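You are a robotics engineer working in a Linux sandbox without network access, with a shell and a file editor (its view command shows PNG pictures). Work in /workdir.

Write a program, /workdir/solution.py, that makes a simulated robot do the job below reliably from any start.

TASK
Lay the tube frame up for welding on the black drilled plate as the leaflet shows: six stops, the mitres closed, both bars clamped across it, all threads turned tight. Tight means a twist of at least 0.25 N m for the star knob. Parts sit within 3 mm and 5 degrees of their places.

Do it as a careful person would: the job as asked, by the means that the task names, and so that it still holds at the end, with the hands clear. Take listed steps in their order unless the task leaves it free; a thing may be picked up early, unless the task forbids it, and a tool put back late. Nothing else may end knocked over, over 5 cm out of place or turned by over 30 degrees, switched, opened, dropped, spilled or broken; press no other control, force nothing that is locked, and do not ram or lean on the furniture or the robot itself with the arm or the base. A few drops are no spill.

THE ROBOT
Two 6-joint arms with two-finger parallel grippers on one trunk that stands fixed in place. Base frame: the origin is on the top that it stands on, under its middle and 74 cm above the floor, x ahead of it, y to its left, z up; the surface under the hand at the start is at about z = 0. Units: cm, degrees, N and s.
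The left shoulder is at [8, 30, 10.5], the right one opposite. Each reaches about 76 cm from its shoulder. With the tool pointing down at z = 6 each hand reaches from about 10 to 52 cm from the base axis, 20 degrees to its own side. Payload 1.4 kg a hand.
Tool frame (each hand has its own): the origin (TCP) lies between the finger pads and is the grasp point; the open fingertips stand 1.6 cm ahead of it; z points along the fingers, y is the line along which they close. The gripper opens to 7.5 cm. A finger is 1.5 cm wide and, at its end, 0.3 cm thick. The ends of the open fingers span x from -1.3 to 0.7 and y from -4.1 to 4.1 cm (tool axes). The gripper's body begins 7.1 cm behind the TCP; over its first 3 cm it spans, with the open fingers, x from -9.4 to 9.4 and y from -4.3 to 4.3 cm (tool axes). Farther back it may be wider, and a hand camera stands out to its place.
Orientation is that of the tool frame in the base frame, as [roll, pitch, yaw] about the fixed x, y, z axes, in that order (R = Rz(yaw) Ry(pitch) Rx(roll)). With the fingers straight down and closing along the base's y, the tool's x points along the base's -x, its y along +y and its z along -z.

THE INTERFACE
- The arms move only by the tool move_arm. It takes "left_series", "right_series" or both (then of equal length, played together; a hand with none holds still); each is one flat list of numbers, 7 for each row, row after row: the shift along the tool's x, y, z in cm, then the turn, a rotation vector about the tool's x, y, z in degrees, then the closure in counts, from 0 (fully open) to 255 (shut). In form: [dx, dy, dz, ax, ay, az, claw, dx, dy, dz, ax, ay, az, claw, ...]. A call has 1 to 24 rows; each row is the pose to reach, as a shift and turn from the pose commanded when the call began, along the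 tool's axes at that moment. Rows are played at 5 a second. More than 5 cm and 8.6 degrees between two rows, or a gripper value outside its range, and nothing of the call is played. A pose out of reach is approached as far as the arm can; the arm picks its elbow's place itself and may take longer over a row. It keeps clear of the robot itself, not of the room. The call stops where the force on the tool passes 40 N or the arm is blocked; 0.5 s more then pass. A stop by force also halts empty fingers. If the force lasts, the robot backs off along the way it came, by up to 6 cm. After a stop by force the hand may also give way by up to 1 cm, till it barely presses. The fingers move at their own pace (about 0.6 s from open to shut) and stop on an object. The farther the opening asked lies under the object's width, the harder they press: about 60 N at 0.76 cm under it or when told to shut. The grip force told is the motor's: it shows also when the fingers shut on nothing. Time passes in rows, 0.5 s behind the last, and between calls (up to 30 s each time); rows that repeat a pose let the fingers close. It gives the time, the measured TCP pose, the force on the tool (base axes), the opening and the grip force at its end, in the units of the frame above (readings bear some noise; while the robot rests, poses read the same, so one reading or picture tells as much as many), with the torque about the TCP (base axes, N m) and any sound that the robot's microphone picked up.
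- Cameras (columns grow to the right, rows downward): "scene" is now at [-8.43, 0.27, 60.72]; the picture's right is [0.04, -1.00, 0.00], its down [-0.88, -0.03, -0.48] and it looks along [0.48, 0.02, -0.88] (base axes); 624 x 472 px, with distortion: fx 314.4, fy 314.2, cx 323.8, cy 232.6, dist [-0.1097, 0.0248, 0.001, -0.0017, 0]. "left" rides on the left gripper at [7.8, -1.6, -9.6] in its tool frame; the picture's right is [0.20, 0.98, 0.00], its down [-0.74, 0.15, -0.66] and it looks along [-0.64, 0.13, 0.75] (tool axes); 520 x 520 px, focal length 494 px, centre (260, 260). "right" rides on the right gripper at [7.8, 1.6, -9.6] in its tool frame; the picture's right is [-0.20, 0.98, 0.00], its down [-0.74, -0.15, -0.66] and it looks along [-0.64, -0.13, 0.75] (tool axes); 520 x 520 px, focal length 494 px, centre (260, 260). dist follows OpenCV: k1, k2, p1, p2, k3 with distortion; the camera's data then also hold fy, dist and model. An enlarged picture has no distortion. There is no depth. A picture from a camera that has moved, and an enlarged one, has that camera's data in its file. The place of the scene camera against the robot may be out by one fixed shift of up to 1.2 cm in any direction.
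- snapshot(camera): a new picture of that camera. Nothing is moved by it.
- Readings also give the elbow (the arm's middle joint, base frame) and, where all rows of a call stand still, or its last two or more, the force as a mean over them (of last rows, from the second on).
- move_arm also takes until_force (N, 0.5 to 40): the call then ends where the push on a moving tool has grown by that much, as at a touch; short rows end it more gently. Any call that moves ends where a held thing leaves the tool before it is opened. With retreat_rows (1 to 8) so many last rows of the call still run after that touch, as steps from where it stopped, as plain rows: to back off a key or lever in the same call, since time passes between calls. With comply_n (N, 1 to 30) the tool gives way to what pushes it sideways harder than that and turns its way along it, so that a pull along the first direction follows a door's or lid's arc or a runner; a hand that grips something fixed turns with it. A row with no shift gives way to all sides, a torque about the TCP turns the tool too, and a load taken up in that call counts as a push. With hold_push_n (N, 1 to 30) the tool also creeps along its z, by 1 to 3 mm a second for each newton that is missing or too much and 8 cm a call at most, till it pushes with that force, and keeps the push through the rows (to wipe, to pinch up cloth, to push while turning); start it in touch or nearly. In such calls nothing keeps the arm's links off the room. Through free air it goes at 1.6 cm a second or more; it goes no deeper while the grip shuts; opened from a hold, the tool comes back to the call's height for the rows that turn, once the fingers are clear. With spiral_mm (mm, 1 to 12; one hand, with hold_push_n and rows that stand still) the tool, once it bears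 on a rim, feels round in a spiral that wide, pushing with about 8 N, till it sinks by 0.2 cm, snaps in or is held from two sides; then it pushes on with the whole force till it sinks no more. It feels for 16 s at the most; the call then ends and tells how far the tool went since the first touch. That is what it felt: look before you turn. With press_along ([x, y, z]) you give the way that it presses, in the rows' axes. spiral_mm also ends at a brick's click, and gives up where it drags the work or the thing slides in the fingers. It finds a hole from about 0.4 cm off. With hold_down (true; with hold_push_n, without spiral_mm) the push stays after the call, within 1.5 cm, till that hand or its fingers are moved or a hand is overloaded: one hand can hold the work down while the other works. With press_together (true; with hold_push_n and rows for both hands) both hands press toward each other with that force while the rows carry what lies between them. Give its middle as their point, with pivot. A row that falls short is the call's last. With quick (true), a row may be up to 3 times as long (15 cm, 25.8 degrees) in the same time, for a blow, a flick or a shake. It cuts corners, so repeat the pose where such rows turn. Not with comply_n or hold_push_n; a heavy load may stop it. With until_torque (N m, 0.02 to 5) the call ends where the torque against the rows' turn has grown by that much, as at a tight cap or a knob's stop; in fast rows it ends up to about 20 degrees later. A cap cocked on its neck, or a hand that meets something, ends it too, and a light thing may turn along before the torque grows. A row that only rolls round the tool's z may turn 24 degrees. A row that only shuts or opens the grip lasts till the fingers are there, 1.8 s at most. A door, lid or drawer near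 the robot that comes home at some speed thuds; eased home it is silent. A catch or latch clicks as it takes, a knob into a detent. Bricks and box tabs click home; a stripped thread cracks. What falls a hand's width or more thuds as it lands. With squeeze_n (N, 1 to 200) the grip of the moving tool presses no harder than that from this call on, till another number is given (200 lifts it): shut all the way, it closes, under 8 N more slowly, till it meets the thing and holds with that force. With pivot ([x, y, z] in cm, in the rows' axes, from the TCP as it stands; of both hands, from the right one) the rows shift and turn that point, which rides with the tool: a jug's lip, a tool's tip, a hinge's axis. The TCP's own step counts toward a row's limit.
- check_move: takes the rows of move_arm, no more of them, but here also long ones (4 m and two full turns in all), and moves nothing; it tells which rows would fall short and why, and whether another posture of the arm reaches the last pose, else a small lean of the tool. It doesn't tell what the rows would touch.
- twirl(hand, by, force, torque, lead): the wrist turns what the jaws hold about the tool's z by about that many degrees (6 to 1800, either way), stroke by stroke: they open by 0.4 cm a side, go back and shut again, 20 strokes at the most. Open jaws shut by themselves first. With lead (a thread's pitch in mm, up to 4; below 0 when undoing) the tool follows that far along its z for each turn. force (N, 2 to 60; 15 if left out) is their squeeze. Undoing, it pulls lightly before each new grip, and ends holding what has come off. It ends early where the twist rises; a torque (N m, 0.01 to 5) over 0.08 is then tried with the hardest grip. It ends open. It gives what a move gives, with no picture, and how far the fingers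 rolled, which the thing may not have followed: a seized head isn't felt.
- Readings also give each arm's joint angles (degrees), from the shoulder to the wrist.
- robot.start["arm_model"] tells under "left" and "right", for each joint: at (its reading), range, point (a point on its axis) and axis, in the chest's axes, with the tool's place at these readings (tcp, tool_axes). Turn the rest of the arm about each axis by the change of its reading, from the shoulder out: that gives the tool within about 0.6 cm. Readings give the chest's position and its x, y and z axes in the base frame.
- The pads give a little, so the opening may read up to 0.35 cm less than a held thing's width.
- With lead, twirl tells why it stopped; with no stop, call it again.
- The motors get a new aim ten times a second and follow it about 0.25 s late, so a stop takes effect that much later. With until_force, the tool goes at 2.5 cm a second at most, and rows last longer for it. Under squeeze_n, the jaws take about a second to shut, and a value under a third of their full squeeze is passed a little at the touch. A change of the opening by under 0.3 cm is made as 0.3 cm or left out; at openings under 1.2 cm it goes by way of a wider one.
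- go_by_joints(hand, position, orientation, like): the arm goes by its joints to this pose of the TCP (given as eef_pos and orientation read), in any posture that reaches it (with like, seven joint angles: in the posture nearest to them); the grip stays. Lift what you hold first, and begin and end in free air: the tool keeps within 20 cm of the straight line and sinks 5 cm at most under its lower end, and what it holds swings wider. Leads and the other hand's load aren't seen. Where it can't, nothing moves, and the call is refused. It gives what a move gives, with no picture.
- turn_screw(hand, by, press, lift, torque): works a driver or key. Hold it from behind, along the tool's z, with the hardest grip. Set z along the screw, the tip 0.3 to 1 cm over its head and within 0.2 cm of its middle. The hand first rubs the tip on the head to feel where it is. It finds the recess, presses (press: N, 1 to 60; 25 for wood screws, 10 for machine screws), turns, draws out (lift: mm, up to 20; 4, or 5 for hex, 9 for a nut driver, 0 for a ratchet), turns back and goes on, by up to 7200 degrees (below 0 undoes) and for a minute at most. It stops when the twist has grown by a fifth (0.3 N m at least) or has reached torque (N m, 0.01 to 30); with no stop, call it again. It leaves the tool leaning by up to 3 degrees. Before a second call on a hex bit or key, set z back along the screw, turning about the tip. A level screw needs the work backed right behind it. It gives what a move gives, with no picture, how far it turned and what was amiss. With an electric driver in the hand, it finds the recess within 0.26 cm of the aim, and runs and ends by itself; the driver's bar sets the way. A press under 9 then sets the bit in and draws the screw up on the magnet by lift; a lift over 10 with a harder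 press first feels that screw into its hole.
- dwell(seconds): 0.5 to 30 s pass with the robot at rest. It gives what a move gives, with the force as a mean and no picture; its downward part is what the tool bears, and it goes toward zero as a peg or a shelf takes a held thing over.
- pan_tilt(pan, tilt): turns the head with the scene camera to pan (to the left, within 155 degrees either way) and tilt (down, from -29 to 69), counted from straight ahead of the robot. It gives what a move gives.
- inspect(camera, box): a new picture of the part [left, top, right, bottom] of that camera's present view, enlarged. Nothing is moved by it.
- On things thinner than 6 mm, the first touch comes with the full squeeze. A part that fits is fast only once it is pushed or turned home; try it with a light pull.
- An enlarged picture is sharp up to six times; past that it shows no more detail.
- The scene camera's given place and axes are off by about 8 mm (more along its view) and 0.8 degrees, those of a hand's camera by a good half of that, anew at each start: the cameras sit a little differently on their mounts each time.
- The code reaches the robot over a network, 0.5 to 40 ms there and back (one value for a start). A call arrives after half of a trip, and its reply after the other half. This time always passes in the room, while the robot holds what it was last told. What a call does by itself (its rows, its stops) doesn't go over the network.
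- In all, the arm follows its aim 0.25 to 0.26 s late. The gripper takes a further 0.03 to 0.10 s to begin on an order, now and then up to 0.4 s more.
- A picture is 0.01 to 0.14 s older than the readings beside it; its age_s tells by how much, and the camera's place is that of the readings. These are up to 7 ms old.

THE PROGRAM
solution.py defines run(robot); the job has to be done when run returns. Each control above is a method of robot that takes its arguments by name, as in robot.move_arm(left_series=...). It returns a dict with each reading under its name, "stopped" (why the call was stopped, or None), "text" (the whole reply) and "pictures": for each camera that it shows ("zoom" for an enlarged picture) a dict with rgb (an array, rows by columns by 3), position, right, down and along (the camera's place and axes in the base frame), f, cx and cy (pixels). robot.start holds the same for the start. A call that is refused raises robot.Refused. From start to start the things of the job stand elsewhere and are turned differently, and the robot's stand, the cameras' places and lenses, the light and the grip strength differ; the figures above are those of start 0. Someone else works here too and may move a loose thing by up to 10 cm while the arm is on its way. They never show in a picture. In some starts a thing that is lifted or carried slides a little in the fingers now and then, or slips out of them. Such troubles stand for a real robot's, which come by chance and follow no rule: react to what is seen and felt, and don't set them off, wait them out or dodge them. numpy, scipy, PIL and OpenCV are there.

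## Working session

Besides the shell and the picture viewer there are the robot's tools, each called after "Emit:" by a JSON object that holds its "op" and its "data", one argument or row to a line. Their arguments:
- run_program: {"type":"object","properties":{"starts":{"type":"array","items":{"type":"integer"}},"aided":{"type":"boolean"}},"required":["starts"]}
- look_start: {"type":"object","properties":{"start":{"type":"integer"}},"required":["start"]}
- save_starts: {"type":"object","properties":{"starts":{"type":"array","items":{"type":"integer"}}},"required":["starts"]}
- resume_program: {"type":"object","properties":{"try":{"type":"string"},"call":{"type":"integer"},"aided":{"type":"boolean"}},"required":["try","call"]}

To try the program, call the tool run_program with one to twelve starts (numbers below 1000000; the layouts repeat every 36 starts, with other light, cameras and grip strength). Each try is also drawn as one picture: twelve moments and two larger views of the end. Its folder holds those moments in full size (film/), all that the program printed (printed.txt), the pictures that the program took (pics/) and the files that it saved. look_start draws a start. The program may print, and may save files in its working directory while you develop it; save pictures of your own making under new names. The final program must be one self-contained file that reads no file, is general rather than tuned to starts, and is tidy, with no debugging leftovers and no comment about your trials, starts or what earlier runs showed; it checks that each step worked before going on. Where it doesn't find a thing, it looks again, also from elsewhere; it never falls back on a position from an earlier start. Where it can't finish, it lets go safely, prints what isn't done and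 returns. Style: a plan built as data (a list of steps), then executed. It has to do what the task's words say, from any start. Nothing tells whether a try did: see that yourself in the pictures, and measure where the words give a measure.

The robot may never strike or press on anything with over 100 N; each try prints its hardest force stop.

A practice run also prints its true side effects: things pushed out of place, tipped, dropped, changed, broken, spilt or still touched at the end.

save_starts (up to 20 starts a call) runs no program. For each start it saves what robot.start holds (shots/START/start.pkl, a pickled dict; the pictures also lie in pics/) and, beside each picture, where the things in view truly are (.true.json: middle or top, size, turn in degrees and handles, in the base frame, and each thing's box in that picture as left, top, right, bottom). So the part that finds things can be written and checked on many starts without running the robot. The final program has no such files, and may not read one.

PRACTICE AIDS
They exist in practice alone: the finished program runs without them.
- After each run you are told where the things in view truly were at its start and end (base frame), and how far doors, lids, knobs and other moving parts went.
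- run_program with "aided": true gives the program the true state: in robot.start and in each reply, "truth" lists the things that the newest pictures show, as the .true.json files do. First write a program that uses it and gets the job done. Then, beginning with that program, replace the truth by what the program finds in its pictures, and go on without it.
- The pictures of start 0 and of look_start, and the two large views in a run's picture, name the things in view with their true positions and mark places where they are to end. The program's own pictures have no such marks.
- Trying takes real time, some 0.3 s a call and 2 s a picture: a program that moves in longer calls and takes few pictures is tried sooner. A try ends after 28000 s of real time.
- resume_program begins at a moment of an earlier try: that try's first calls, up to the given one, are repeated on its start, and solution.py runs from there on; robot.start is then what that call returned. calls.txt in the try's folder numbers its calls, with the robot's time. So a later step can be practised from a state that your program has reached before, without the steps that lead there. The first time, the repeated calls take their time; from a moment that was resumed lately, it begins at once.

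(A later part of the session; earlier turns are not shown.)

```bash
cd /workdir; ls; ls dev dev/parts; wc -l dev/parts/*.py; cat dev/build.sh; cat dev/lib.py; cat dev/util.py
```

```text
dev
pics
runs
shots
solution.py
start0
dev:
build.sh
cal1.py
cal2.py
cal3.py
cal4.py
cal5.py
cal6.py
exp1.py
exp2.py
exp3.py
exp4.py
exph.py
kin0.py
lib.py
mont.py
parts
survlib.py
util.py

dev/parts:
a_geom.py
b_view.py
c_plate.py
d_shapes.py
e_find.py
  271 dev/parts/a_geom.py
  129 dev/parts/b_view.py
  131 dev/parts/c_plate.py
  212 dev/parts/d_shapes.py
  142 dev/parts/e_find.py
  885 total
#!/bin/bash
# usage: build.sh [experiment file]
cd /workdir/dev; cat parts/*.py $@ > ../solution.py; python3 -c "import ast;ast.parse(open('/workdir/solution.py').read())"; wc -l ../solution.py
import glob
for _f in sorted(glob.glob('/workdir/dev/parts/*.py')):
    exec(compile(open(_f).read(),_f,'exec'))
from util import *
import numpy as np, json, cv2, pickle, glob
from PIL import Image
np.set_printoptions(precision=3,suppress=True,linewidth=170)
def load(p):
    p=p[:-4] if p.endswith('.png') else p
    d=json.load(open(p+'.json')); d={k:(np.array(v) if isinstance(v,list) else v) for k,v in d.items()}
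    d['rgb']=np.array(Image.open(p+'.png').convert('RGB')); return d
def save(a,p='/tmp/m.png',s=1):
    im=Image.fromarray(np.clip(a,0,255).astype(np.uint8))
    if s!=1: im=im.resize((int(im.width*s),int(im.height*s)),Image.BICUBIC)
    im.save(p)
def tile(ims,cols):
    h=max(i.shape[0] for i in ims);w=max(i.shape[1] for i in ims)
    M=np.zeros((h*((len(ims)+cols-1)//cols),w*cols,3),np.uint8)
    for k,i in enumerate(ims):
        if i.ndim==2:i=np.dstack([i]*3)
        M[h*(k//cols):h*(k//cols)+i.shape[0],w*(k%cols):w*(k%cols)+i.shape[1]]=np.clip(i,0,255)
    return M
def gridview(v,frame,half,z,den=60,gamma=0.7):
    import lib
    g=lib.level_grid((-half[0],-half[1]),half,z,den); im=lib.sample(v.rgb.astype(np.float32),v.project(lib.apply(frame,g)))
    im=(255*(im/255)**gamma).astype(np.uint8).copy()
    for x in np.arange(-int(half[0]),half[0],0.5):
        for y in np.arange(-int(half[1]),half[1],0.5):
            cv2.circle(im,(int((y+half[1])*den),int((x+half[0])*den)),2 if (x%1==0 and y%1==0) else 1,(0,255,0) if x==0 or y==0 else (0,0,255),-1)
    return im
def overlay(part,v,size=260,half=None,draw=True,g=0.8):
    import lib
    s=v.scale_at(part.middle); h=half or max(part.kind.size)*0.62+0.3; z=size/(2*h*s); c=v.project(part.middle)
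    M=np.array([[z,0,size/2-z*c[0]],[0,z,size/2-z*c[1]]]); im=cv2.warpAffine(v.rgb,M,(size,size),flags=cv2.INTER_CUBIC); im=(255*(im/255)**g).astype(np.uint8)
    if draw:
        _,px,n,_=lib.visible_edges(part,v)
        for p in px*z+M[:,2]: cv2.circle(im,(int(p[0]*16),int(p[1]*16)),10,(0,255,0),-1,cv2.LINE_AA,4)
        cv2.putText(im,f'{part.support:.2f} {part.colour:.2f} {part.seen:.2f}',(3,14),0,0.45,(255,255,0),1)
    return im
```

```bash
cd /workdir/dev; cat parts/a_geom.py parts/b_view.py
```

```text
import math
from dataclasses import dataclass
from functools import lru_cache

import cv2
import numpy as np
from scipy.sparse.csgraph import dijkstra
from scipy.spatial import ConvexHull
from scipy.spatial.transform import Rotation

# ---------------------------------------------------------------- geometry

X, Y, Z = np.eye(3)


def norm(vector):
    return float(np.linalg.norm(vector))


def unit(vector):
    return vector / (np.linalg.norm(vector, axis=-1, keepdims=True) + 1e-12)


def wrap(angle, period=360.0):
    return (angle + period / 2) % period - period / 2


def heading(vector):
    return np.degrees(np.arctan2(vector[..., 1], vector[..., 0]))


def angle_between(first, second):
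    return np.degrees(np.arccos(np.clip((unit(first) * unit(second)).sum(-1), -1, 1)))


def turn(vector):
    """Rotation matrix of a rotation vector in degrees."""
    return cv2.Rodrigues(np.radians(np.asarray(vector, float)))[0]


def turn_vector(matrix):
    return np.degrees(Rotation.from_matrix(matrix[..., :3, :3]).as_rotvec())


def turn_onto(first, second):
    """Shortest rotation that takes one direction onto another."""
    axis = np.cross(first, second)
    return turn(unit(axis if norm(axis) > 1e-9 else np.cross(first, (0.6, 0.8, 0))) * angle_between(first, second))


def pose(position=(0, 0, 0), rotation=None):
    result = np.eye(4)
    result[:3, 3] = position
    if rotation is not None:
        result[:3, :3] = rotation
    return result


def hinge(axis, angles, position=(0, 0, 0)):
    """Poses that are turned about x, y or z (axis 0, 1 or 2) by each of the angles."""
    angles = np.radians(angles)
    result = np.tile(pose(position), angles.shape + (1, 1))
    a, b = (axis + 1) % 3, (axis + 2) % 3
    result[..., a, a] = result[..., b, b] = np.cos(angles)
    result[..., b, a] = np.sin(angles)
    result[..., a, b] = -np.sin(angles)
    return result


def flat_pose(x, y, z, yaw):
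    return hinge(2, yaw, (x, y, z))


def inverse(frame):
    return np.linalg.inv(frame)


def apply(frame, points):
    return np.asarray(points, float) @ frame[:3, :3].T + frame[:3, 3]


def nudge(step):
    """Small motion from three shifts (cm) and three turns (degrees)."""
    return pose(step[:3], turn(step[3:6]))


def nudge_about(pivot, step):
    return pivot @ nudge(step) @ inverse(pivot)


def step_of(motion):
    return np.concatenate([motion[..., :3, 3], turn_vector(motion)], -1)


def shifted(frame, shift):
    return pose(shift) @ frame


def between(first, second, share):
    return first @ nudge(step_of(inverse(first) @ second) * share)


def gap(first, second):
    """Distance (cm) and angle (degrees) between two poses."""
    step = step_of(inverse(first) @ second)
    return norm(step[:3]), norm(step[3:])


def ring(radius, z, count):
    angles = np.arange(count) * 2 * np.pi / count
    return np.stack([radius * np.cos(angles), radius * np.sin(angles), np.full(count, float(z))], 1)


def solve(residual, start, spread, scale, rounds=6):
    """Robust Gauss-Newton fit of parameters that are believed within spread of zero; also gives their certainty."""
    value, spread = np.array(start, float), np.asarray(spread, float)
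    for _ in range(rounds):
        error = residual(value)
        slope = np.stack([(residual(value + 1e-3 * axis) - error) / 1e-3 for axis in np.eye(len(value))], 1)
        weight = 1 / (scale ** 2 + error ** 2) / (1 + (error / (3 * scale)) ** 2)
        certainty = slope.T @ (slope * weight[:, None]) + np.diag(spread ** -2.0)
        step = np.linalg.solve(certainty, slope.T @ (weight * error) + value / spread ** 2)
        value -= step
        if np.abs(step).max() < 1e-3:
            break
    return value, certainty


# ---------------------------------------------------------------- solids
# A solid is convex and is kept as its outward planes; a slab is given by its eight corners.


def slab(xs, ys, zs, top_xs=None, top_ys=None):
    """Corners of a box, whose face at the second z may have other spans."""
    spans = ((xs, ys), (top_xs or xs, top_ys or ys))
    return np.array([[[(x, y, z) for x in span[0]] for y in span[1]] for z, span in zip(zs, spans)], float)


def skin_of(corners, spacing):
    """Points all over a slab's faces."""
    counts = [math.ceil(np.linalg.norm(np.diff(corners, axis=k), axis=3).max() / spacing) + 1 for k in range(3)]
    shares = [np.stack([1 - share, share], 1) for share in (np.linspace(0, 1, count) for count in counts)]
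    outer = np.ones(counts, bool)
    outer[1:-1, 1:-1, 1:-1] = False
    return np.einsum("ia,jb,kc,abcd->ijkd", *shares, corners)[outer]


def solid(corners):
    return np.unique(ConvexHull(np.reshape(corners, (-1, 3))).equations.round(5), axis=0)


def post(radius, low, high):
    return solid([ring(radius * 1.035, z, 12) for z in (low, high)])


def moved(planes, frame):
    return planes @ inverse(frame)


def distance_to(solids, points):
    """Distance of each point from the nearest solid, negative inside; a little short near corners."""
    flat = np.reshape(points, (-1, 3)).T.astype(np.float32)
    nearest = np.full(flat.shape[1], 99.0, np.float32)
    for planes in solids:
        planes = planes.astype(np.float32)
        nearest = np.minimum(nearest, (planes[:, :3] @ flat + planes[:, 3:]).max(0))
    return nearest.reshape(np.shape(points)[:-1])


def screened(solids, points, eye, margin):
    """Which points lie behind a solid, grown by margin, as seen from the eye."""
    hidden = np.zeros(len(points), bool)
    for planes in solids:
        start = points @ planes[:, :3].T + planes[:, 3] - margin
        rate = planes[:, :3] @ eye + planes[:, 3] - margin - start
        cross = -start / np.where(np.abs(rate) < 1e-9, 1e-9, rate)
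        hidden |= np.where(rate <= -1e-9, cross, 0).max(1).clip(0) < np.where(rate > -1e-9, cross, 1).min(1).clip(None, 1)
    return hidden


# ---------------------------------------------------------------- kinematics
# Joints: pan, shoulder, elbow, wrist, swing, roll, counted alike on both arms.

SIDES = {"left": 1, "right": -1}
ARM_FOOT = np.array([6.0, 30.0, 0.0])
SHOULDER = np.array([2.0, 0.0, 10.5])
UPPER_ARM = np.array([0.0, 0.0, 26.4])
FOREARM = np.array([24.5, 0.0, 6.0])
WRIST = np.array([0.0, 0.0, -7.4])
HAND = np.array([-4.4, 0.0, -16.63])
FINGERS_DOWN = np.diag([-1.0, 1.0, -1.0])
JOINT_AXES = (2, 1, 1, 1, 0, 2)
JOINT_ZERO = (0, 0, 90, 90, 0, 0)
JOINT_LOW = np.array([-148.0, -88.0, 2.0, -88.0, -88.0, -118.0])
JOINT_HIGH = np.array([148.0, 118.0, 175.0, 88.0, 88.0, 118.0])
LINK_MASSES = [(1, 1.47, (0, 0, 13)), (2, 0.98, (12, 0, 5)), (3, 0.47, (0, 0, -5)), (4, 0.4, (0, 0, 0)),
               (5, 0.8, (0.5, 0, -5))]
LINK_SLABS = [slab((-4, 5), (-4, 4), (0, 13.5)),
              slab((-3.5, 3.5), (-3.5, 3.5), (-3, 29.5), None, (-5, 5)),
              slab((-3.5, 27), (-3.7, 3.7), (2, 9.5)),
              slab((-3.5, 9.5), (-3.5, 3.5), (-11, 3.5), (-3.5, 4))]
FINGER_TIP = 1.6
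FULL_OPENING = 7.5


def arm_foot(side):
    return ARM_FOOT * (1, SIDES[side], 1)


def links(side, q):
    """Frames of the six joints and of the tool."""
    frames = [np.eye(4)]
    for k, offset in enumerate((arm_foot(side), SHOULDER, UPPER_ARM, FOREARM, WRIST, 0 * Z)):
        frames.append(frames[-1] @ hinge(JOINT_AXES[k], np.asarray(q)[..., k] - JOINT_ZERO[k], offset))
    return frames[1:] + [frames[-1] @ pose(HAND, FINGERS_DOWN)]


def forward(side, q):
    return links(side, q)[-1]


def joints_for(side, tool):
    """Joint angles for tool poses, elbow up; not a number where the arm is too short."""
    hand = tool @ inverse(pose(HAND, FINGERS_DOWN))
    centre = hand[..., :3, 3] - arm_foot(side)
    pan = heading(centre)
    local = hinge(2, -pan) @ hand
    pitch = np.arctan2(local[..., 0, 2], local[..., 2, 2])
    swing = -np.arcsin(np.clip(local[..., 1, 2], -1, 1))
    roll = np.arctan2(local[..., 1, 0], local[..., 1, 1])
    out = np.hypot(centre[..., 0], centre[..., 1]) - WRIST[2] * np.sin(pitch) - SHOULDER[0]
    up = centre[..., 2] - WRIST[2] * np.cos(pitch) - SHOULDER[2]
    upper, fore = norm(UPPER_ARM), norm(FOREARM)
    cosine = (out * out + up * up - upper * upper - fore * fore) / (2 * upper * fore)
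    bend = np.arccos(np.where(np.abs(cosine) > 1, np.nan, cosine))
    shoulder = np.arctan2(out, up) - np.arctan2(fore * np.sin(bend), upper + fore * cosine)
    elbow = bend + math.atan2(FOREARM[2], FOREARM[0])
    return np.degrees(np.stack([np.radians(pan), shoulder, elbow, pitch + np.pi - shoulder - elbow, swing, roll], -1))


def joint_room(q):
    """Degrees left to the nearest joint limit."""
    return np.nan_to_num(np.minimum(q - JOINT_LOW, JOINT_HIGH - q).min(-1), nan=-90.0)


def joint_loads(side, q, payload):
    """Torques (N m) that the weight of arm and payload puts on the joints."""
    frames = links(side, q)
    torques = np.zeros(np.shape(q))
    for link, mass, centre in LINK_MASSES + [(6, payload, (0, 0, 0))]:
        point = frames[link][..., :3, :3] @ centre + frames[link][..., :3, 3]
        for k in range(min(link + 1, 6)):
            lever = np.cross(point - frames[k][..., :3, 3], -Z * mass * 0.0981)
            torques[..., k] += (lever * frames[k][..., :3, JOINT_AXES[k]]).sum(-1)
    return torques


def tool_pose(position, yaw, lean=0.0):
    """Fingers down, the hand camera looking toward yaw, the fingertips leaning that way."""
    return pose(position, turn(Z * yaw) @ turn(Y * -lean) @ FINGERS_DOWN)


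def hand_slabs(opening):
    """The two fingers, the rails, the motor and the camera, in the tool frame."""
    inner = opening / 2
    rails = max(4.3, inner + 2.4)
    return [slab((-0.5, 0.7), (s * inner, s * (inner + 0.35)), (FINGER_TIP, -4.3),
                 (-9.4, 0.7), (s * inner, s * (inner + 2.0))) for s in (-1, 1)] + [
        slab((-9.4, 0.7), (-rails, rails), (-8.5, -4.3)),
        slab((-7.4, -1.4), (-3, 3), (-20, -8.5)),
        slab((-1.4, 9.6), (-3, 3), (-12.6, -9.2))]

# ---------------------------------------------------------------- pictures


class View:
    """A picture; frame is its camera's pose in the frame worked in, screens are solids that may hide things."""

    def __init__(self, picture):
        self.rgb = np.asarray(picture["rgb"], np.uint8)
        self.height, self.width = self.rgb.shape[:2]
        self.focal = np.array([picture["f"], picture.get("fy", picture["f"])], float)
        self.centre = np.array([picture["cx"], picture["cy"]], float) - 0.5
        self.lens = np.array(picture.get("dist", np.zeros(5)), float)
        axes = np.array([picture["right"], picture["down"], picture["along"]], float).T
        self.told = pose(picture["position"], Rotation.from_matrix(axes).as_matrix())
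        self.frame = self.told
        self.colour = cv2.GaussianBlur(self.rgb.astype(np.float32), (0, 0), 0.8)
        self.grey = self.colour.mean(2)
        self.shade = np.log(self.colour + 25)
        self.table = self.table_colour()
        self.screens = []

    def project(self, points, frame=None):
        frame = self.frame if frame is None else frame
        local = (np.asarray(points, float) - frame[:3, 3]) @ frame[:3, :3]
        flat = local[..., :2] / np.maximum(local[..., 2:], 1e-3)
        if self.lens.any():
            k1, k2, p1, p2, _ = self.lens
            x, y = flat[..., 0], flat[..., 1]
            r2 = np.minimum(x * x + y * y, 2.5)
            scale = 1 + k1 * r2 + k2 * r2 * r2
            flat = np.stack([x * scale + 2 * p1 * x * y + p2 * (r2 + 2 * x * x),
                             y * scale + 2 * p2 * x * y + p1 * (r2 + 2 * y * y)], -1)
        return flat * self.focal + self.centre

    def rays(self, pixels):
        flat = (np.asarray(pixels, float) - self.centre) / self.focal
        if self.lens.any():
            flat = cv2.undistortPoints(flat.reshape(-1, 1, 2), np.eye(3), self.lens).reshape(flat.shape)
        return unit(np.concatenate([flat, np.ones_like(flat[..., :1])], -1) @ self.frame[:3, :3].T)

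    def on_level(self, pixels, z):
        """Where the pixels' rays meet the height z."""
        rays, eye = self.rays(pixels), self.frame[:3, 3]
        return eye + rays * (z - eye[2]) / np.minimum(rays[..., 2:], -1e-3)

    def holds(self, pixels, border=2):
        return ((pixels >= border) & (pixels < (self.width - border, self.height - border))).all(-1)

    def shows(self, points, border=3):
        ahead = (points - self.frame[:3, 3]) @ self.frame[:3, 2] > 2
        return ahead & self.holds(self.project(points), border) & ~screened(self.screens, points, self.frame[:3, 3], 0.15)

    def table_colour(self):
        colours = self.colour[::6, ::6].reshape(-1, 3) + 3
        red, green, blue = np.log(colours).T
        tan = (red - blue > 0.25) & (red - green < 0.3) & (red > 3.7)
        return np.median(colours[tan], 0) if tan.mean() > 0.03 else np.array([150.0, 130.0, 97.0])

    def scale_at(self, point):
        """Pixels to the centimetre."""
        return self.focal[0] / max((point - self.frame[:3, 3]) @ self.frame[:3, 2], 1.0)


def stitch(wide, tiles, zoom):
    """One large picture, along the wide picture's axes, from enlarged ones of the same camera."""
    focal, low = wide.focal[0] * zoom, np.array([-1.25, -0.85])
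    size = tuple(int(2 * focal * -edge) for edge in low)
    canvas = np.full(size[::-1] + (3,), 255, np.uint8)
    lens = np.array([[focal, 0, -low[0] * focal], [0, focal, -low[1] * focal], [0, 0, 1]])
    for tile in tiles:
        own = np.array([[tile.focal[0], 0, tile.centre[0]], [0, tile.focal[1], tile.centre[1]], [0, 0, 1]])
        warp = lens @ wide.told[:3, :3].T @ tile.told[:3, :3] @ np.linalg.inv(own)
        inside = cv2.warpPerspective(np.full(tile.rgb.shape[:2], 255, np.uint8), warp, size) == 255
        canvas[inside] = cv2.warpPerspective(tile.rgb, warp, size)[inside]
    right, down, along, position = wide.told[:3].T
    return View(dict(rgb=canvas, f=focal, cx=lens[0, 2] + 0.5, cy=lens[1, 2] + 0.5,
                     right=right, down=down, along=along, position=position))


def ramp(values, low, high):
    return np.clip((values - low) / (high - low), 0, 1)


def sample(image, pixels):
    pixels = np.clip(np.asarray(pixels, np.float32), -9999, 9999)
    shape = pixels.shape[:-1]
    rows = pixels.reshape(shape[0], -1, 2)
    values = cv2.remap(image, rows, None, cv2.INTER_LINEAR, borderMode=cv2.BORDER_REPLICATE)
    return values.reshape(shape + image.shape[2:])


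def level_grid(low, high, z, density):
    xs, ys = (np.arange(low[k], high[k], 1 / density) for k in range(2))
    return np.stack(np.broadcast_arrays(xs[:, None], ys[None, :], float(z)), -1)


def disc(radius):
    span = np.arange(-math.ceil(radius), math.ceil(radius) + 1)
    return np.clip(radius + 0.5 - np.hypot(span[:, None], span[None, :]), 0, 1).astype(np.float32)


def find_edges(image, pixels, normals, reach, rising=0, floor=1.0):
    """Offset along each normal of the best edge within reach, and whether there is one.

    rising: 1 where the picture must grow along the normal, -1 where it must fall, 0 for any change.
    """
    steps = np.arange(-reach - 1.0, reach + 1.01, 0.5)
    profile = sample(image, pixels[:, None] + normals[:, None] * steps[:, None])
    slope = (profile[:, 4:] - profile[:, :-4]) / 2
    if slope.ndim == 3:
        slope = np.linalg.norm(slope, axis=2) / math.sqrt(slope.shape[2])
    else:
        rising = np.broadcast_to(rising, len(pixels))[:, None]
        slope = np.where(rising == 0, np.abs(slope), slope * rising)
    steps = steps[2:-2]
    peak = (slope[:, 1:-1] >= slope[:, :-2]) & (slope[:, 1:-1] > slope[:, 2:])
    best = (peak * slope[:, 1:-1] * (1 - 0.5 * (steps[1:-1] / reach) ** 2)).argmax(1) + 1
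    row = np.arange(len(pixels))
    before, top, after = slope[row, best - 1], slope[row, best], slope[row, best + 1]
    offset = steps[best] + 0.25 * np.clip((before - after) / np.minimum(before - 2 * top + after, -1e-6), -2, 2)
    return offset, peak[row, best - 1] & (top > floor)


def normals_of(pixels, ahead, inside):
    """Unit normals of an outline at pixels, which runs on toward ahead; they point away from inside."""
    normals = unit(ahead - pixels)[:, ::-1] * (1, -1)
    return normals * np.sign(((pixels - inside) * normals).sum(1, keepdims=True) + 1e-9)
```

```bash
cd /workdir/dev; cat parts/c_plate.py parts/d_shapes.py
```

```text
# ---------------------------------------------------------------- the plate
# Plate frame: origin on the table under the plate's middle, y along its long side.

PLATE_TOP = 4.4
PLATE_HALF = np.array([12.5, 17.5])
STUD_TOP = 9.4
PITCH = 5.0
HOLE_RADIUS = 0.8
STUDS = [(0.0, -5.0), (0.0, 5.0)]
HOLES = np.array([(PITCH * i, PITCH * j, PLATE_TOP) for i in range(-2, 3) for j in range(-3, 4)
                  if (PITCH * i, PITCH * j) not in STUDS])


def rough_plate(view):
    """Pose of the plate in the view's frame, from the grid of dark holes, and how well it shows."""
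    density, low = 3.0, np.array([5.0, -75.0])
    pixels = view.project(level_grid(low, (65, 75), PLATE_TOP, density))
    shade = np.log(sample(view.grey, pixels) + 6)
    inner = cv2.filter2D(shade, -1, disc(0.5 * density) / disc(0.5 * density).sum())
    around = [np.roll(inner, np.round(step[:2]).astype(int), (0, 1)) for step in ring(1.6 * density, 0, 8)]
    holes = np.clip(np.sort(around, 0)[1] - inner, 0, 0.6) * view.holds(pixels)
    holes = cv2.GaussianBlur(holes.astype(np.float32), (0, 0), 1.0)
    best = (0.0, None)
    for yaw in np.arange(-24, 24.1, 1.0):
        steps = np.round(apply(flat_pose(0, 0, 0, yaw), HOLES)[:, :2] * density).astype(int)
        votes = sum(np.roll(holes, -step, (0, 1)) for step in steps) / len(steps)
        cell = np.unravel_index(votes.argmax(), votes.shape)
        if votes[cell] > best[0]:
            best = (float(votes[cell]), flat_pose(*(low + np.array(cell) / density), 0, yaw))
    return best[1], best[0]


def dark_spots(view):
    """Middles of the round black spots that could be holes; the view's frame is the plate's."""
    size = int(min(view.scale_at(view.on_level(np.array([view.width / 2, view.height * 0.2]), PLATE_TOP)), 45) * 2.2) | 1
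    smooth = cv2.GaussianBlur(view.grey, (0, 0), max(0.6, size / 60))
    ground = cv2.morphologyEx(smooth, cv2.MORPH_CLOSE, np.ones((size, size), np.uint8))
    spots = []
    for share in (0.3, 0.45, 0.6):
        mask = (smooth < share * np.minimum(ground, 110)).astype(np.uint8)
        for outline in cv2.findContours(mask, cv2.RETR_LIST, cv2.CHAIN_APPROX_NONE)[0]:
            outline = outline[:, 0].astype(float)
            if len(outline) < 10 or not view.holds(outline, 1).all():
                continue
            flat = view.on_level(outline, PLATE_TOP)[:, :2].astype(np.float32)
            middle, sides, _ = cv2.fitEllipse(flat * 100)
            sides = np.array(sides) / 100
            fill = cv2.contourArea(flat) / (np.pi / 4 * sides.prod() + 1e-9)
            if 1.0 < sides.min() and sides.max() < 2.3 and sides.max() < 1.5 * sides.min() and abs(fill - 1) < 0.08:
                pixel = view.project(np.append(np.array(middle) / 100, PLATE_TOP))
                if all(norm(pixel - other) > 5 for other in spots):
                    spots.append(pixel)
    return np.array(spots).reshape(-1, 2)


def match_holes(view, anchor, spread, empty):
    """Camera pose that lays the hole grid on the dark spots; it turns about the anchor point."""
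    spots = dark_spots(view)
    if len(spots) < 3:
        return None
    pivot, first = pose(anchor), view.frame

    def camera(step):
        return pivot @ nudge(step) @ inverse(pivot) @ first

    seen = view.on_level(spots, PLATE_TOP)
    ground = np.median(sample(view.colour, view.project((seen[:, None] + ring(1.5, 0, 6)).reshape(-1, 3))), 0)
    order = np.argsort(np.linalg.norm(seen - anchor, axis=1))
    starts = [np.zeros(3)]
    for point in seen[order[:3]]:
        starts += [hole - point for hole in empty if norm(hole - point) < 1.5 + 3 * spread[0]]
    best = (0.0, None)
    for shift in starts:
        step = np.append(shift, (0, 0, 0))
        for count, gate in ((3, 1.6), (5, 1.4), (8, 1.0), (40, 0.7), (40, 0.3)):
            view.frame = camera(step)
            apart = np.linalg.norm(view.on_level(spots[order[:count]], PLATE_TOP)[:, None] - empty, axis=2)
            close = apart.min(1) < gate
            pixels, holes = spots[order[:count]][close], empty[apart.argmin(1)][close]
            if len(holes):
                step, _ = solve(lambda s: (view.project(holes, camera(s)) - pixels).ravel(), step, spread, 4 * gate, 4)
        expected = view.project(empty, camera(step))
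        bright = view.holds(expected) & (sample(view.colour, expected)[:, 0] > 1.4 * ground[0])
        score = len(holes) - bright.sum() - 0.1 * ((step / spread) ** 2).sum()
        if len(holes) >= 3 and score > best[0]:
            best = (score, camera(step))
    view.frame = first
    return best[1]


def fit_holes(view, anchor, spread, empty=HOLES, rough=True):
    """Moves the view's camera so that the rims of the holes fit; gives the count of holes that bear it out."""
    first, pivot = view.frame, pose(anchor)
    matched = match_holes(view, anchor, spread, empty) if rough else first
    if matched is None:
        return 0
    change = inverse(pivot) @ matched @ inverse(first) @ pivot
    step = np.append(change[:3, 3], turn_vector(change))

    def camera(s):
        return pivot @ nudge(s) @ inverse(pivot) @ first

    rim = ring(HOLE_RADIUS, 0, 20)
    points = (empty[:, None] + rim).reshape(-1, 3)
    ahead = (empty[:, None] + rim + 0.01 * np.cross(Z, rim)).reshape(-1, 3)
    middles = np.repeat(empty, len(rim), 0)
    facing = -unit(points - matched[:3, 3])[:, 2] > 0.3
    step = np.append(step, 0.0)
    for reach, scale in ((5, 1.5), (3, 0.6), (2, 0.4)):
        frame = camera(step[:6])
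        pixels = view.project(points, frame)
        normals = normals_of(pixels, view.project(ahead, frame), view.project(middles, frame))
        offset, found = find_edges(view.grey, pixels, normals, reach, 1, 2.0)
        dark, light = (sample(view.grey, pixels + normals * (offset[:, None] + d)) for d in (-2.5, 2.5))
        found &= view.holds(pixels, reach + 3) & facing & (dark < 0.6 * light)
        found &= np.repeat(found.reshape(len(empty), -1).mean(1) > 0.45, len(rim))
        if found.sum() < 30:
            return 0
        target, normal, used = (pixels + normals * offset[:, None])[found], normals[found], points[found]

        def residual(s):
            return ((view.project(used, camera(s[:6])) - target) * normal).sum(1) + s[6]

        step, view.certainty = solve(residual, step, np.append(spread, 0.5), scale)
    good = np.zeros(len(points), bool)
    good[found] = np.abs(residual(step)) < 0.9
    view.frame, view.misfit = camera(step[:6]), float(np.median(np.abs(residual(step))))
    view.bias = step[6]
    return int((good.reshape(len(empty), -1).mean(1) > 0.5).sum())



# ---------------------------------------------------------------- the parts
# A part's frame has its origin under its middle; tubes and bars run along x, a tube's long side faces -y.


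class Kind:
    """A shape made of outlines stacked along z, with the colour that gives it away."""

    def __init__(self, name, outlines, tiers, mass, likeness, coloured, marked=(), spacing=0.35):
        self.name, self.mass, self.likeness = name, mass, likeness
        outlines = np.array(outlines, float)
        self.size = np.ptp(outlines, axis=(0, 1))
        self.middle = Z * self.size[2] / 2
        self.oblong = self.size[0] > 1.3 * self.size[1]
        self.tiers = [solid(outlines[first:last + 1]) for first, last in tiers]
        following = np.roll(outlines, -1, 1)
        faces = unit(np.cross(following[:-1] - outlines[:-1], outlines[1:] - outlines[:-1]))
        faces = np.concatenate([[0 * faces[0] - Z], faces, [0 * faces[0] + Z]])
        edges, paint = [], []
        for level, corner in np.ndindex(outlines.shape[:2]):
            start = outlines[level, corner]
            lines = [(following[level, corner], faces[level, corner], faces[level + 1, corner], level in marked)]
            if level + 1 < len(outlines):
                lines.append((outlines[level + 1, corner], faces[level + 1, corner - 1], faces[level + 1, corner], False))
            for end, one, other, always in lines:
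                count = max(1, round(norm(end - start) / spacing))
                edges += [[*start + (end - start) * (k + 0.5) / count, *unit(end - start), *one, *other, always]
                          for k in range(count)]
            if level + 1 in coloured:
                other = outlines[level + 1, corner] if level + 1 < len(outlines) else start * (0.95, 0, 1)
                along = following[level, corner] - start
                count = max(1, round(norm(along) / (2 * spacing)))
                paint += [[*(start + other) / 2 + along * (k + 0.5) / count, *faces[level + 1, corner]] for k in range(count)]
        self.edges, self.paint = np.array(edges), np.array(paint)
        self.skin = self.edges[np.unique((self.edges[:, :3] / 0.7).round(), axis=0, return_index=True)[1], :3]

    def outline(self, eye):
        """Points and directions of the edges that show from the eye, in the part's frame."""
        sight = unit(eye - self.edges[:, :3])
        one, other = ((sight * self.edges[:, k:k + 3]).sum(1) for k in (6, 9))
        shown = (one * other < 0) | (self.edges[:, 12] > 0) & (np.maximum(one, other) > 0.05)
        edges = self.edges[shown & (np.abs((sight * self.edges[:, 3:6]).sum(1)) < 0.97)]
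        edges = edges[~screened(self.tiers, edges[:, :3], eye, -0.08)]
        return edges[:, :3], edges[:, 3:6]

    def painted(self, eye):
        """Points of the telling colour that face the eye."""
        return self.paint[(unit(eye - self.paint[:, :3]) * self.paint[:, 3:]).sum(1) > 0.15, :3]


def tints(colours, table):
    """Logarithms of red over green, green over blue and brightness, each against the table's."""
    red, green, blue = np.moveaxis(np.log((colours + 4) / (table + 4)), -1, 0)
    return red - green, green - blue, (red + green + blue) / 3


def red_likeness(colours, table):
    warm, yellow, _ = tints(colours, table)
    return ramp(warm, 0.15, 0.55) * ramp(yellow - 0.4 * warm, 0.1, -0.1)


def orange_likeness(colours, table):
    warm, yellow, _ = tints(colours, table)
    return ramp(warm, 0.1, 0.25) * ramp(yellow - 0.1 * warm, -0.2, -0.05)


def black_likeness(colours, table):
    warm, yellow, light = tints(colours, table)
    return ramp(light, -0.4, -0.9) * ramp(np.abs(warm + yellow + 0.3), 0.7, 0.45)


def steel_likeness(colours, table):
    warm, yellow, light = tints(colours, table)
    return ramp(warm + yellow, -0.05, -0.15) * ramp(warm + yellow, -0.6, -0.45) * ramp(light, -0.75, -0.5)


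def blue_likeness(colours, table):
    warm, yellow, _ = tints(colours, table)
    return ramp(warm + yellow, -0.55, -0.75)


def tube_outlines(length):
    half = length / 2
    return [[(-half, -1.25, z), (half, -1.25, z), (half - 2.5, 1.25, z), (2.5 - half, 1.25, z)] for z in (0, 2.5)]


def box_outlines(length, width, height):
    return [[(x * length / 2, y * width / 2, z) for x, y in ((-1, -1), (1, -1), (1, 1), (-1, 1))] for z in (0, height)]


def knob_outlines():
    lobes = np.cos(7 * np.arange(56) * 2 * np.pi / 56)[:, None]
    return [ring(radius, z, 56) * (1 + depth * lobes * (1, 1, 0))
            for radius, depth, z in ((1.05, 0, 0), (1.05, 0, 1.5), (1.84, 0.085, 1.55), (1.84, 0.085, 2.75), (1.6, 0.085, 3))]


PIN_SHANK = 2.2
PIN_PROFILE = ((0.66, 0), (0.78, 0.12), (0.78, 2.18), (1.2, 2.2), (1.2, 4.2), (1.2, 4.8), (1.2, 5.15), (0.95, 5.4))
PIN = Kind("stop pin", [ring(radius, z, 28) for radius, z in PIN_PROFILE], ((0, 2), (3, 7)), 0.14,
           red_likeness, coloured=(5,), marked=(4, 5, 7))
LONG_TUBE = Kind("long tube", tube_outlines(27.4), ((0, 1),), 0.28, steel_likeness, (2,), (1,), 0.5)
SHORT_TUBE = Kind("short tube", tube_outlines(17.4), ((0, 1),), 0.17, steel_likeness, (2,), (1,), 0.5)
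BAR = Kind("clamp bar", box_outlines(16.8, 2.6, 1.4), ((0, 1),), 0.2, orange_likeness, (2,), (1,), 0.5)
BLOCK = Kind("blue block", box_outlines(15, 9.4, 2.7), ((0, 1),), 0, blue_likeness, (2,), (1,), 0.5)
KNOB = Kind("star knob", knob_outlines(), ((0, 1), (2, 4)), 0.03, black_likeness, coloured=(5,))
BAR_HOLE = ring(0.55, 1.4, 24)
BAR.edges = np.vstack([BAR.edges, np.hstack([BAR_HOLE, unit(np.cross(Z, BAR_HOLE)), np.tile([*Z, *Z, 1], (24, 1))])])
KIT = {PIN: 6, LONG_TUBE: 2, SHORT_TUBE: 2, BAR: 2, KNOB: 2}


@dataclass(eq=False)
class Part:
    kind: Kind
    frame: np.ndarray
    support: float = 0.0
    colour: float = 0.0
    seen: float = 0.0
    ends: float = 1.0

    @property
    def middle(self):
        return apply(self.frame, self.kind.middle)

    @property
    def solids(self):
        return [moved(tier, self.frame) for tier in self.kind.tiers]

    @property
    def tilt(self):
        return angle_between(self.frame[:3, 2], Z)

    @property
    def merit(self):
        return self.support * min(1.0, self.colour + 0.2) * self.seen ** 0.2 * (0.5 + 0.5 * self.ends)


def visible_edges(part, view):
    """Edge points that the view should show (in the part's frame), their pixels and normals, and their share of all."""
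    points, directions = part.kind.outline(apply(inverse(part.frame), view.frame[:3, 3]))
    shown = view.shows(apply(part.frame, points))
    pixels, ahead = (view.project(apply(part.frame, points[shown] + step * directions[shown])) for step in (0, 0.01))
    return points[shown], pixels, unit(ahead - pixels)[:, ::-1] * (1, -1), shown.mean()


def visible_paint(part, view):
    points = apply(part.frame, part.kind.painted(apply(inverse(part.frame), view.frame[:3, 3])))
    return view.project(points[view.shows(points)])


def judge(part, views):
    """Notes how much of the part is in view, and how well its edges, its ends and its colour bear it out."""
    hits, places, colours, shares = [], [], [], []
    for view in views:
        points, pixels, normals, share = visible_edges(part, view)
        shares.append(share)
        if len(pixels) > 8:
            scale = view.scale_at(part.middle)
            offset, found = find_edges(view.shade, pixels, normals, 2.0 + scale / 20, 0, 0.012)
            hits += list(found & (np.abs(offset) < 0.6 + scale / 30))
            places += list(np.where(np.abs(points[:, 1]) < 1.2, points[:, 0], 0))
            paint = visible_paint(part, view)
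            colours += list(part.kind.likeness(sample(view.colour, paint), view.table)) if len(paint) else []
    part.support, part.colour, part.seen = np.mean(hits or 0), np.mean(colours or 0), max(shares)
    if part.kind.oblong:
        ends = [np.array(hits)[sign * np.array(places) > 3] for sign in (-1, 1)]
        part.ends = np.mean([end.mean() if len(end) > 3 else 0.5 for end in ends])
    return part


def slide_part(part, view, window, normal=Z):
    """The part shifted, by up to window and square to normal, to where its edges and colour show best."""
    _, pixels, normals, _ = visible_edges(part, view)
    paint = visible_paint(part, view)
    if len(pixels) < 10:
        return part
    scale = view.scale_at(part.middle)
    stride = max(1.0, scale / 12)
    steps = np.arange(-math.ceil(window * scale / stride), math.ceil(window * scale / stride) + 1) * stride
    shifts = np.stack(np.meshgrid(steps, steps), -1).reshape(-1, 2)
    keep = np.linspace(0, len(pixels) - 1, min(len(pixels), 70)).astype(int)
    spots, across = pixels[keep, None] + shifts, normals[keep, None] * stride * 0.8
    change = np.abs(sample(view.shade, spots + across) - sample(view.shade, spots - across)).max(2)
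    score = (change / (change + 0.1)).mean(0) - 0.03 * (shifts ** 2).sum(1) / steps[-1] ** 2
    if len(paint):
        score += 0.4 * part.kind.likeness(sample(view.colour, paint[::len(paint) // 16 + 1, None] + shifts), view.table).mean(0)
    top = apply(part.frame, Z * part.kind.size[2] * 0.8)
    eye, ray = view.frame[:3, 3], view.rays(view.project(top) + shifts[score.argmax()])
    return Part(part.kind, shifted(part.frame, eye + ray * ((top - eye) @ normal) / (ray @ normal) - top))


def fit_part(part, views, spread, pivot=None, reaches=(0.3, 0.15, 0.08)):
    """The part moved so that its edges fit; spread tells how far it may shift and turn in the pivot's axes."""
    pivot = pose(part.frame[:3, 3]) if pivot is None else pivot
    step = np.zeros(6)
    for reach in reaches:
        trial, found = Part(part.kind, nudge_about(pivot, step) @ part.frame), []
        for view in views:
            points, pixels, normals, _ = visible_edges(trial, view)
            if len(points) > 8:
                offset, good = find_edges(view.shade, pixels, normals, max(2.0, reach * view.scale_at(trial.middle)), 0, 0.01)
                found.append((view, points[good], (pixels + normals * offset[:, None])[good], normals[good]))
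        if not found:
            break

        def residual(value):
            frame = nudge_about(pivot, value) @ part.frame
            return np.concatenate([((view.project(apply(frame, points)) - target) * normals).sum(1)
                                   for view, points, target, normals in found])

        step, _ = solve(residual, step, spread, 0.3 + 4 * reach, 3)
    return judge(Part(part.kind, nudge_about(pivot, step) @ part.frame), views)
```

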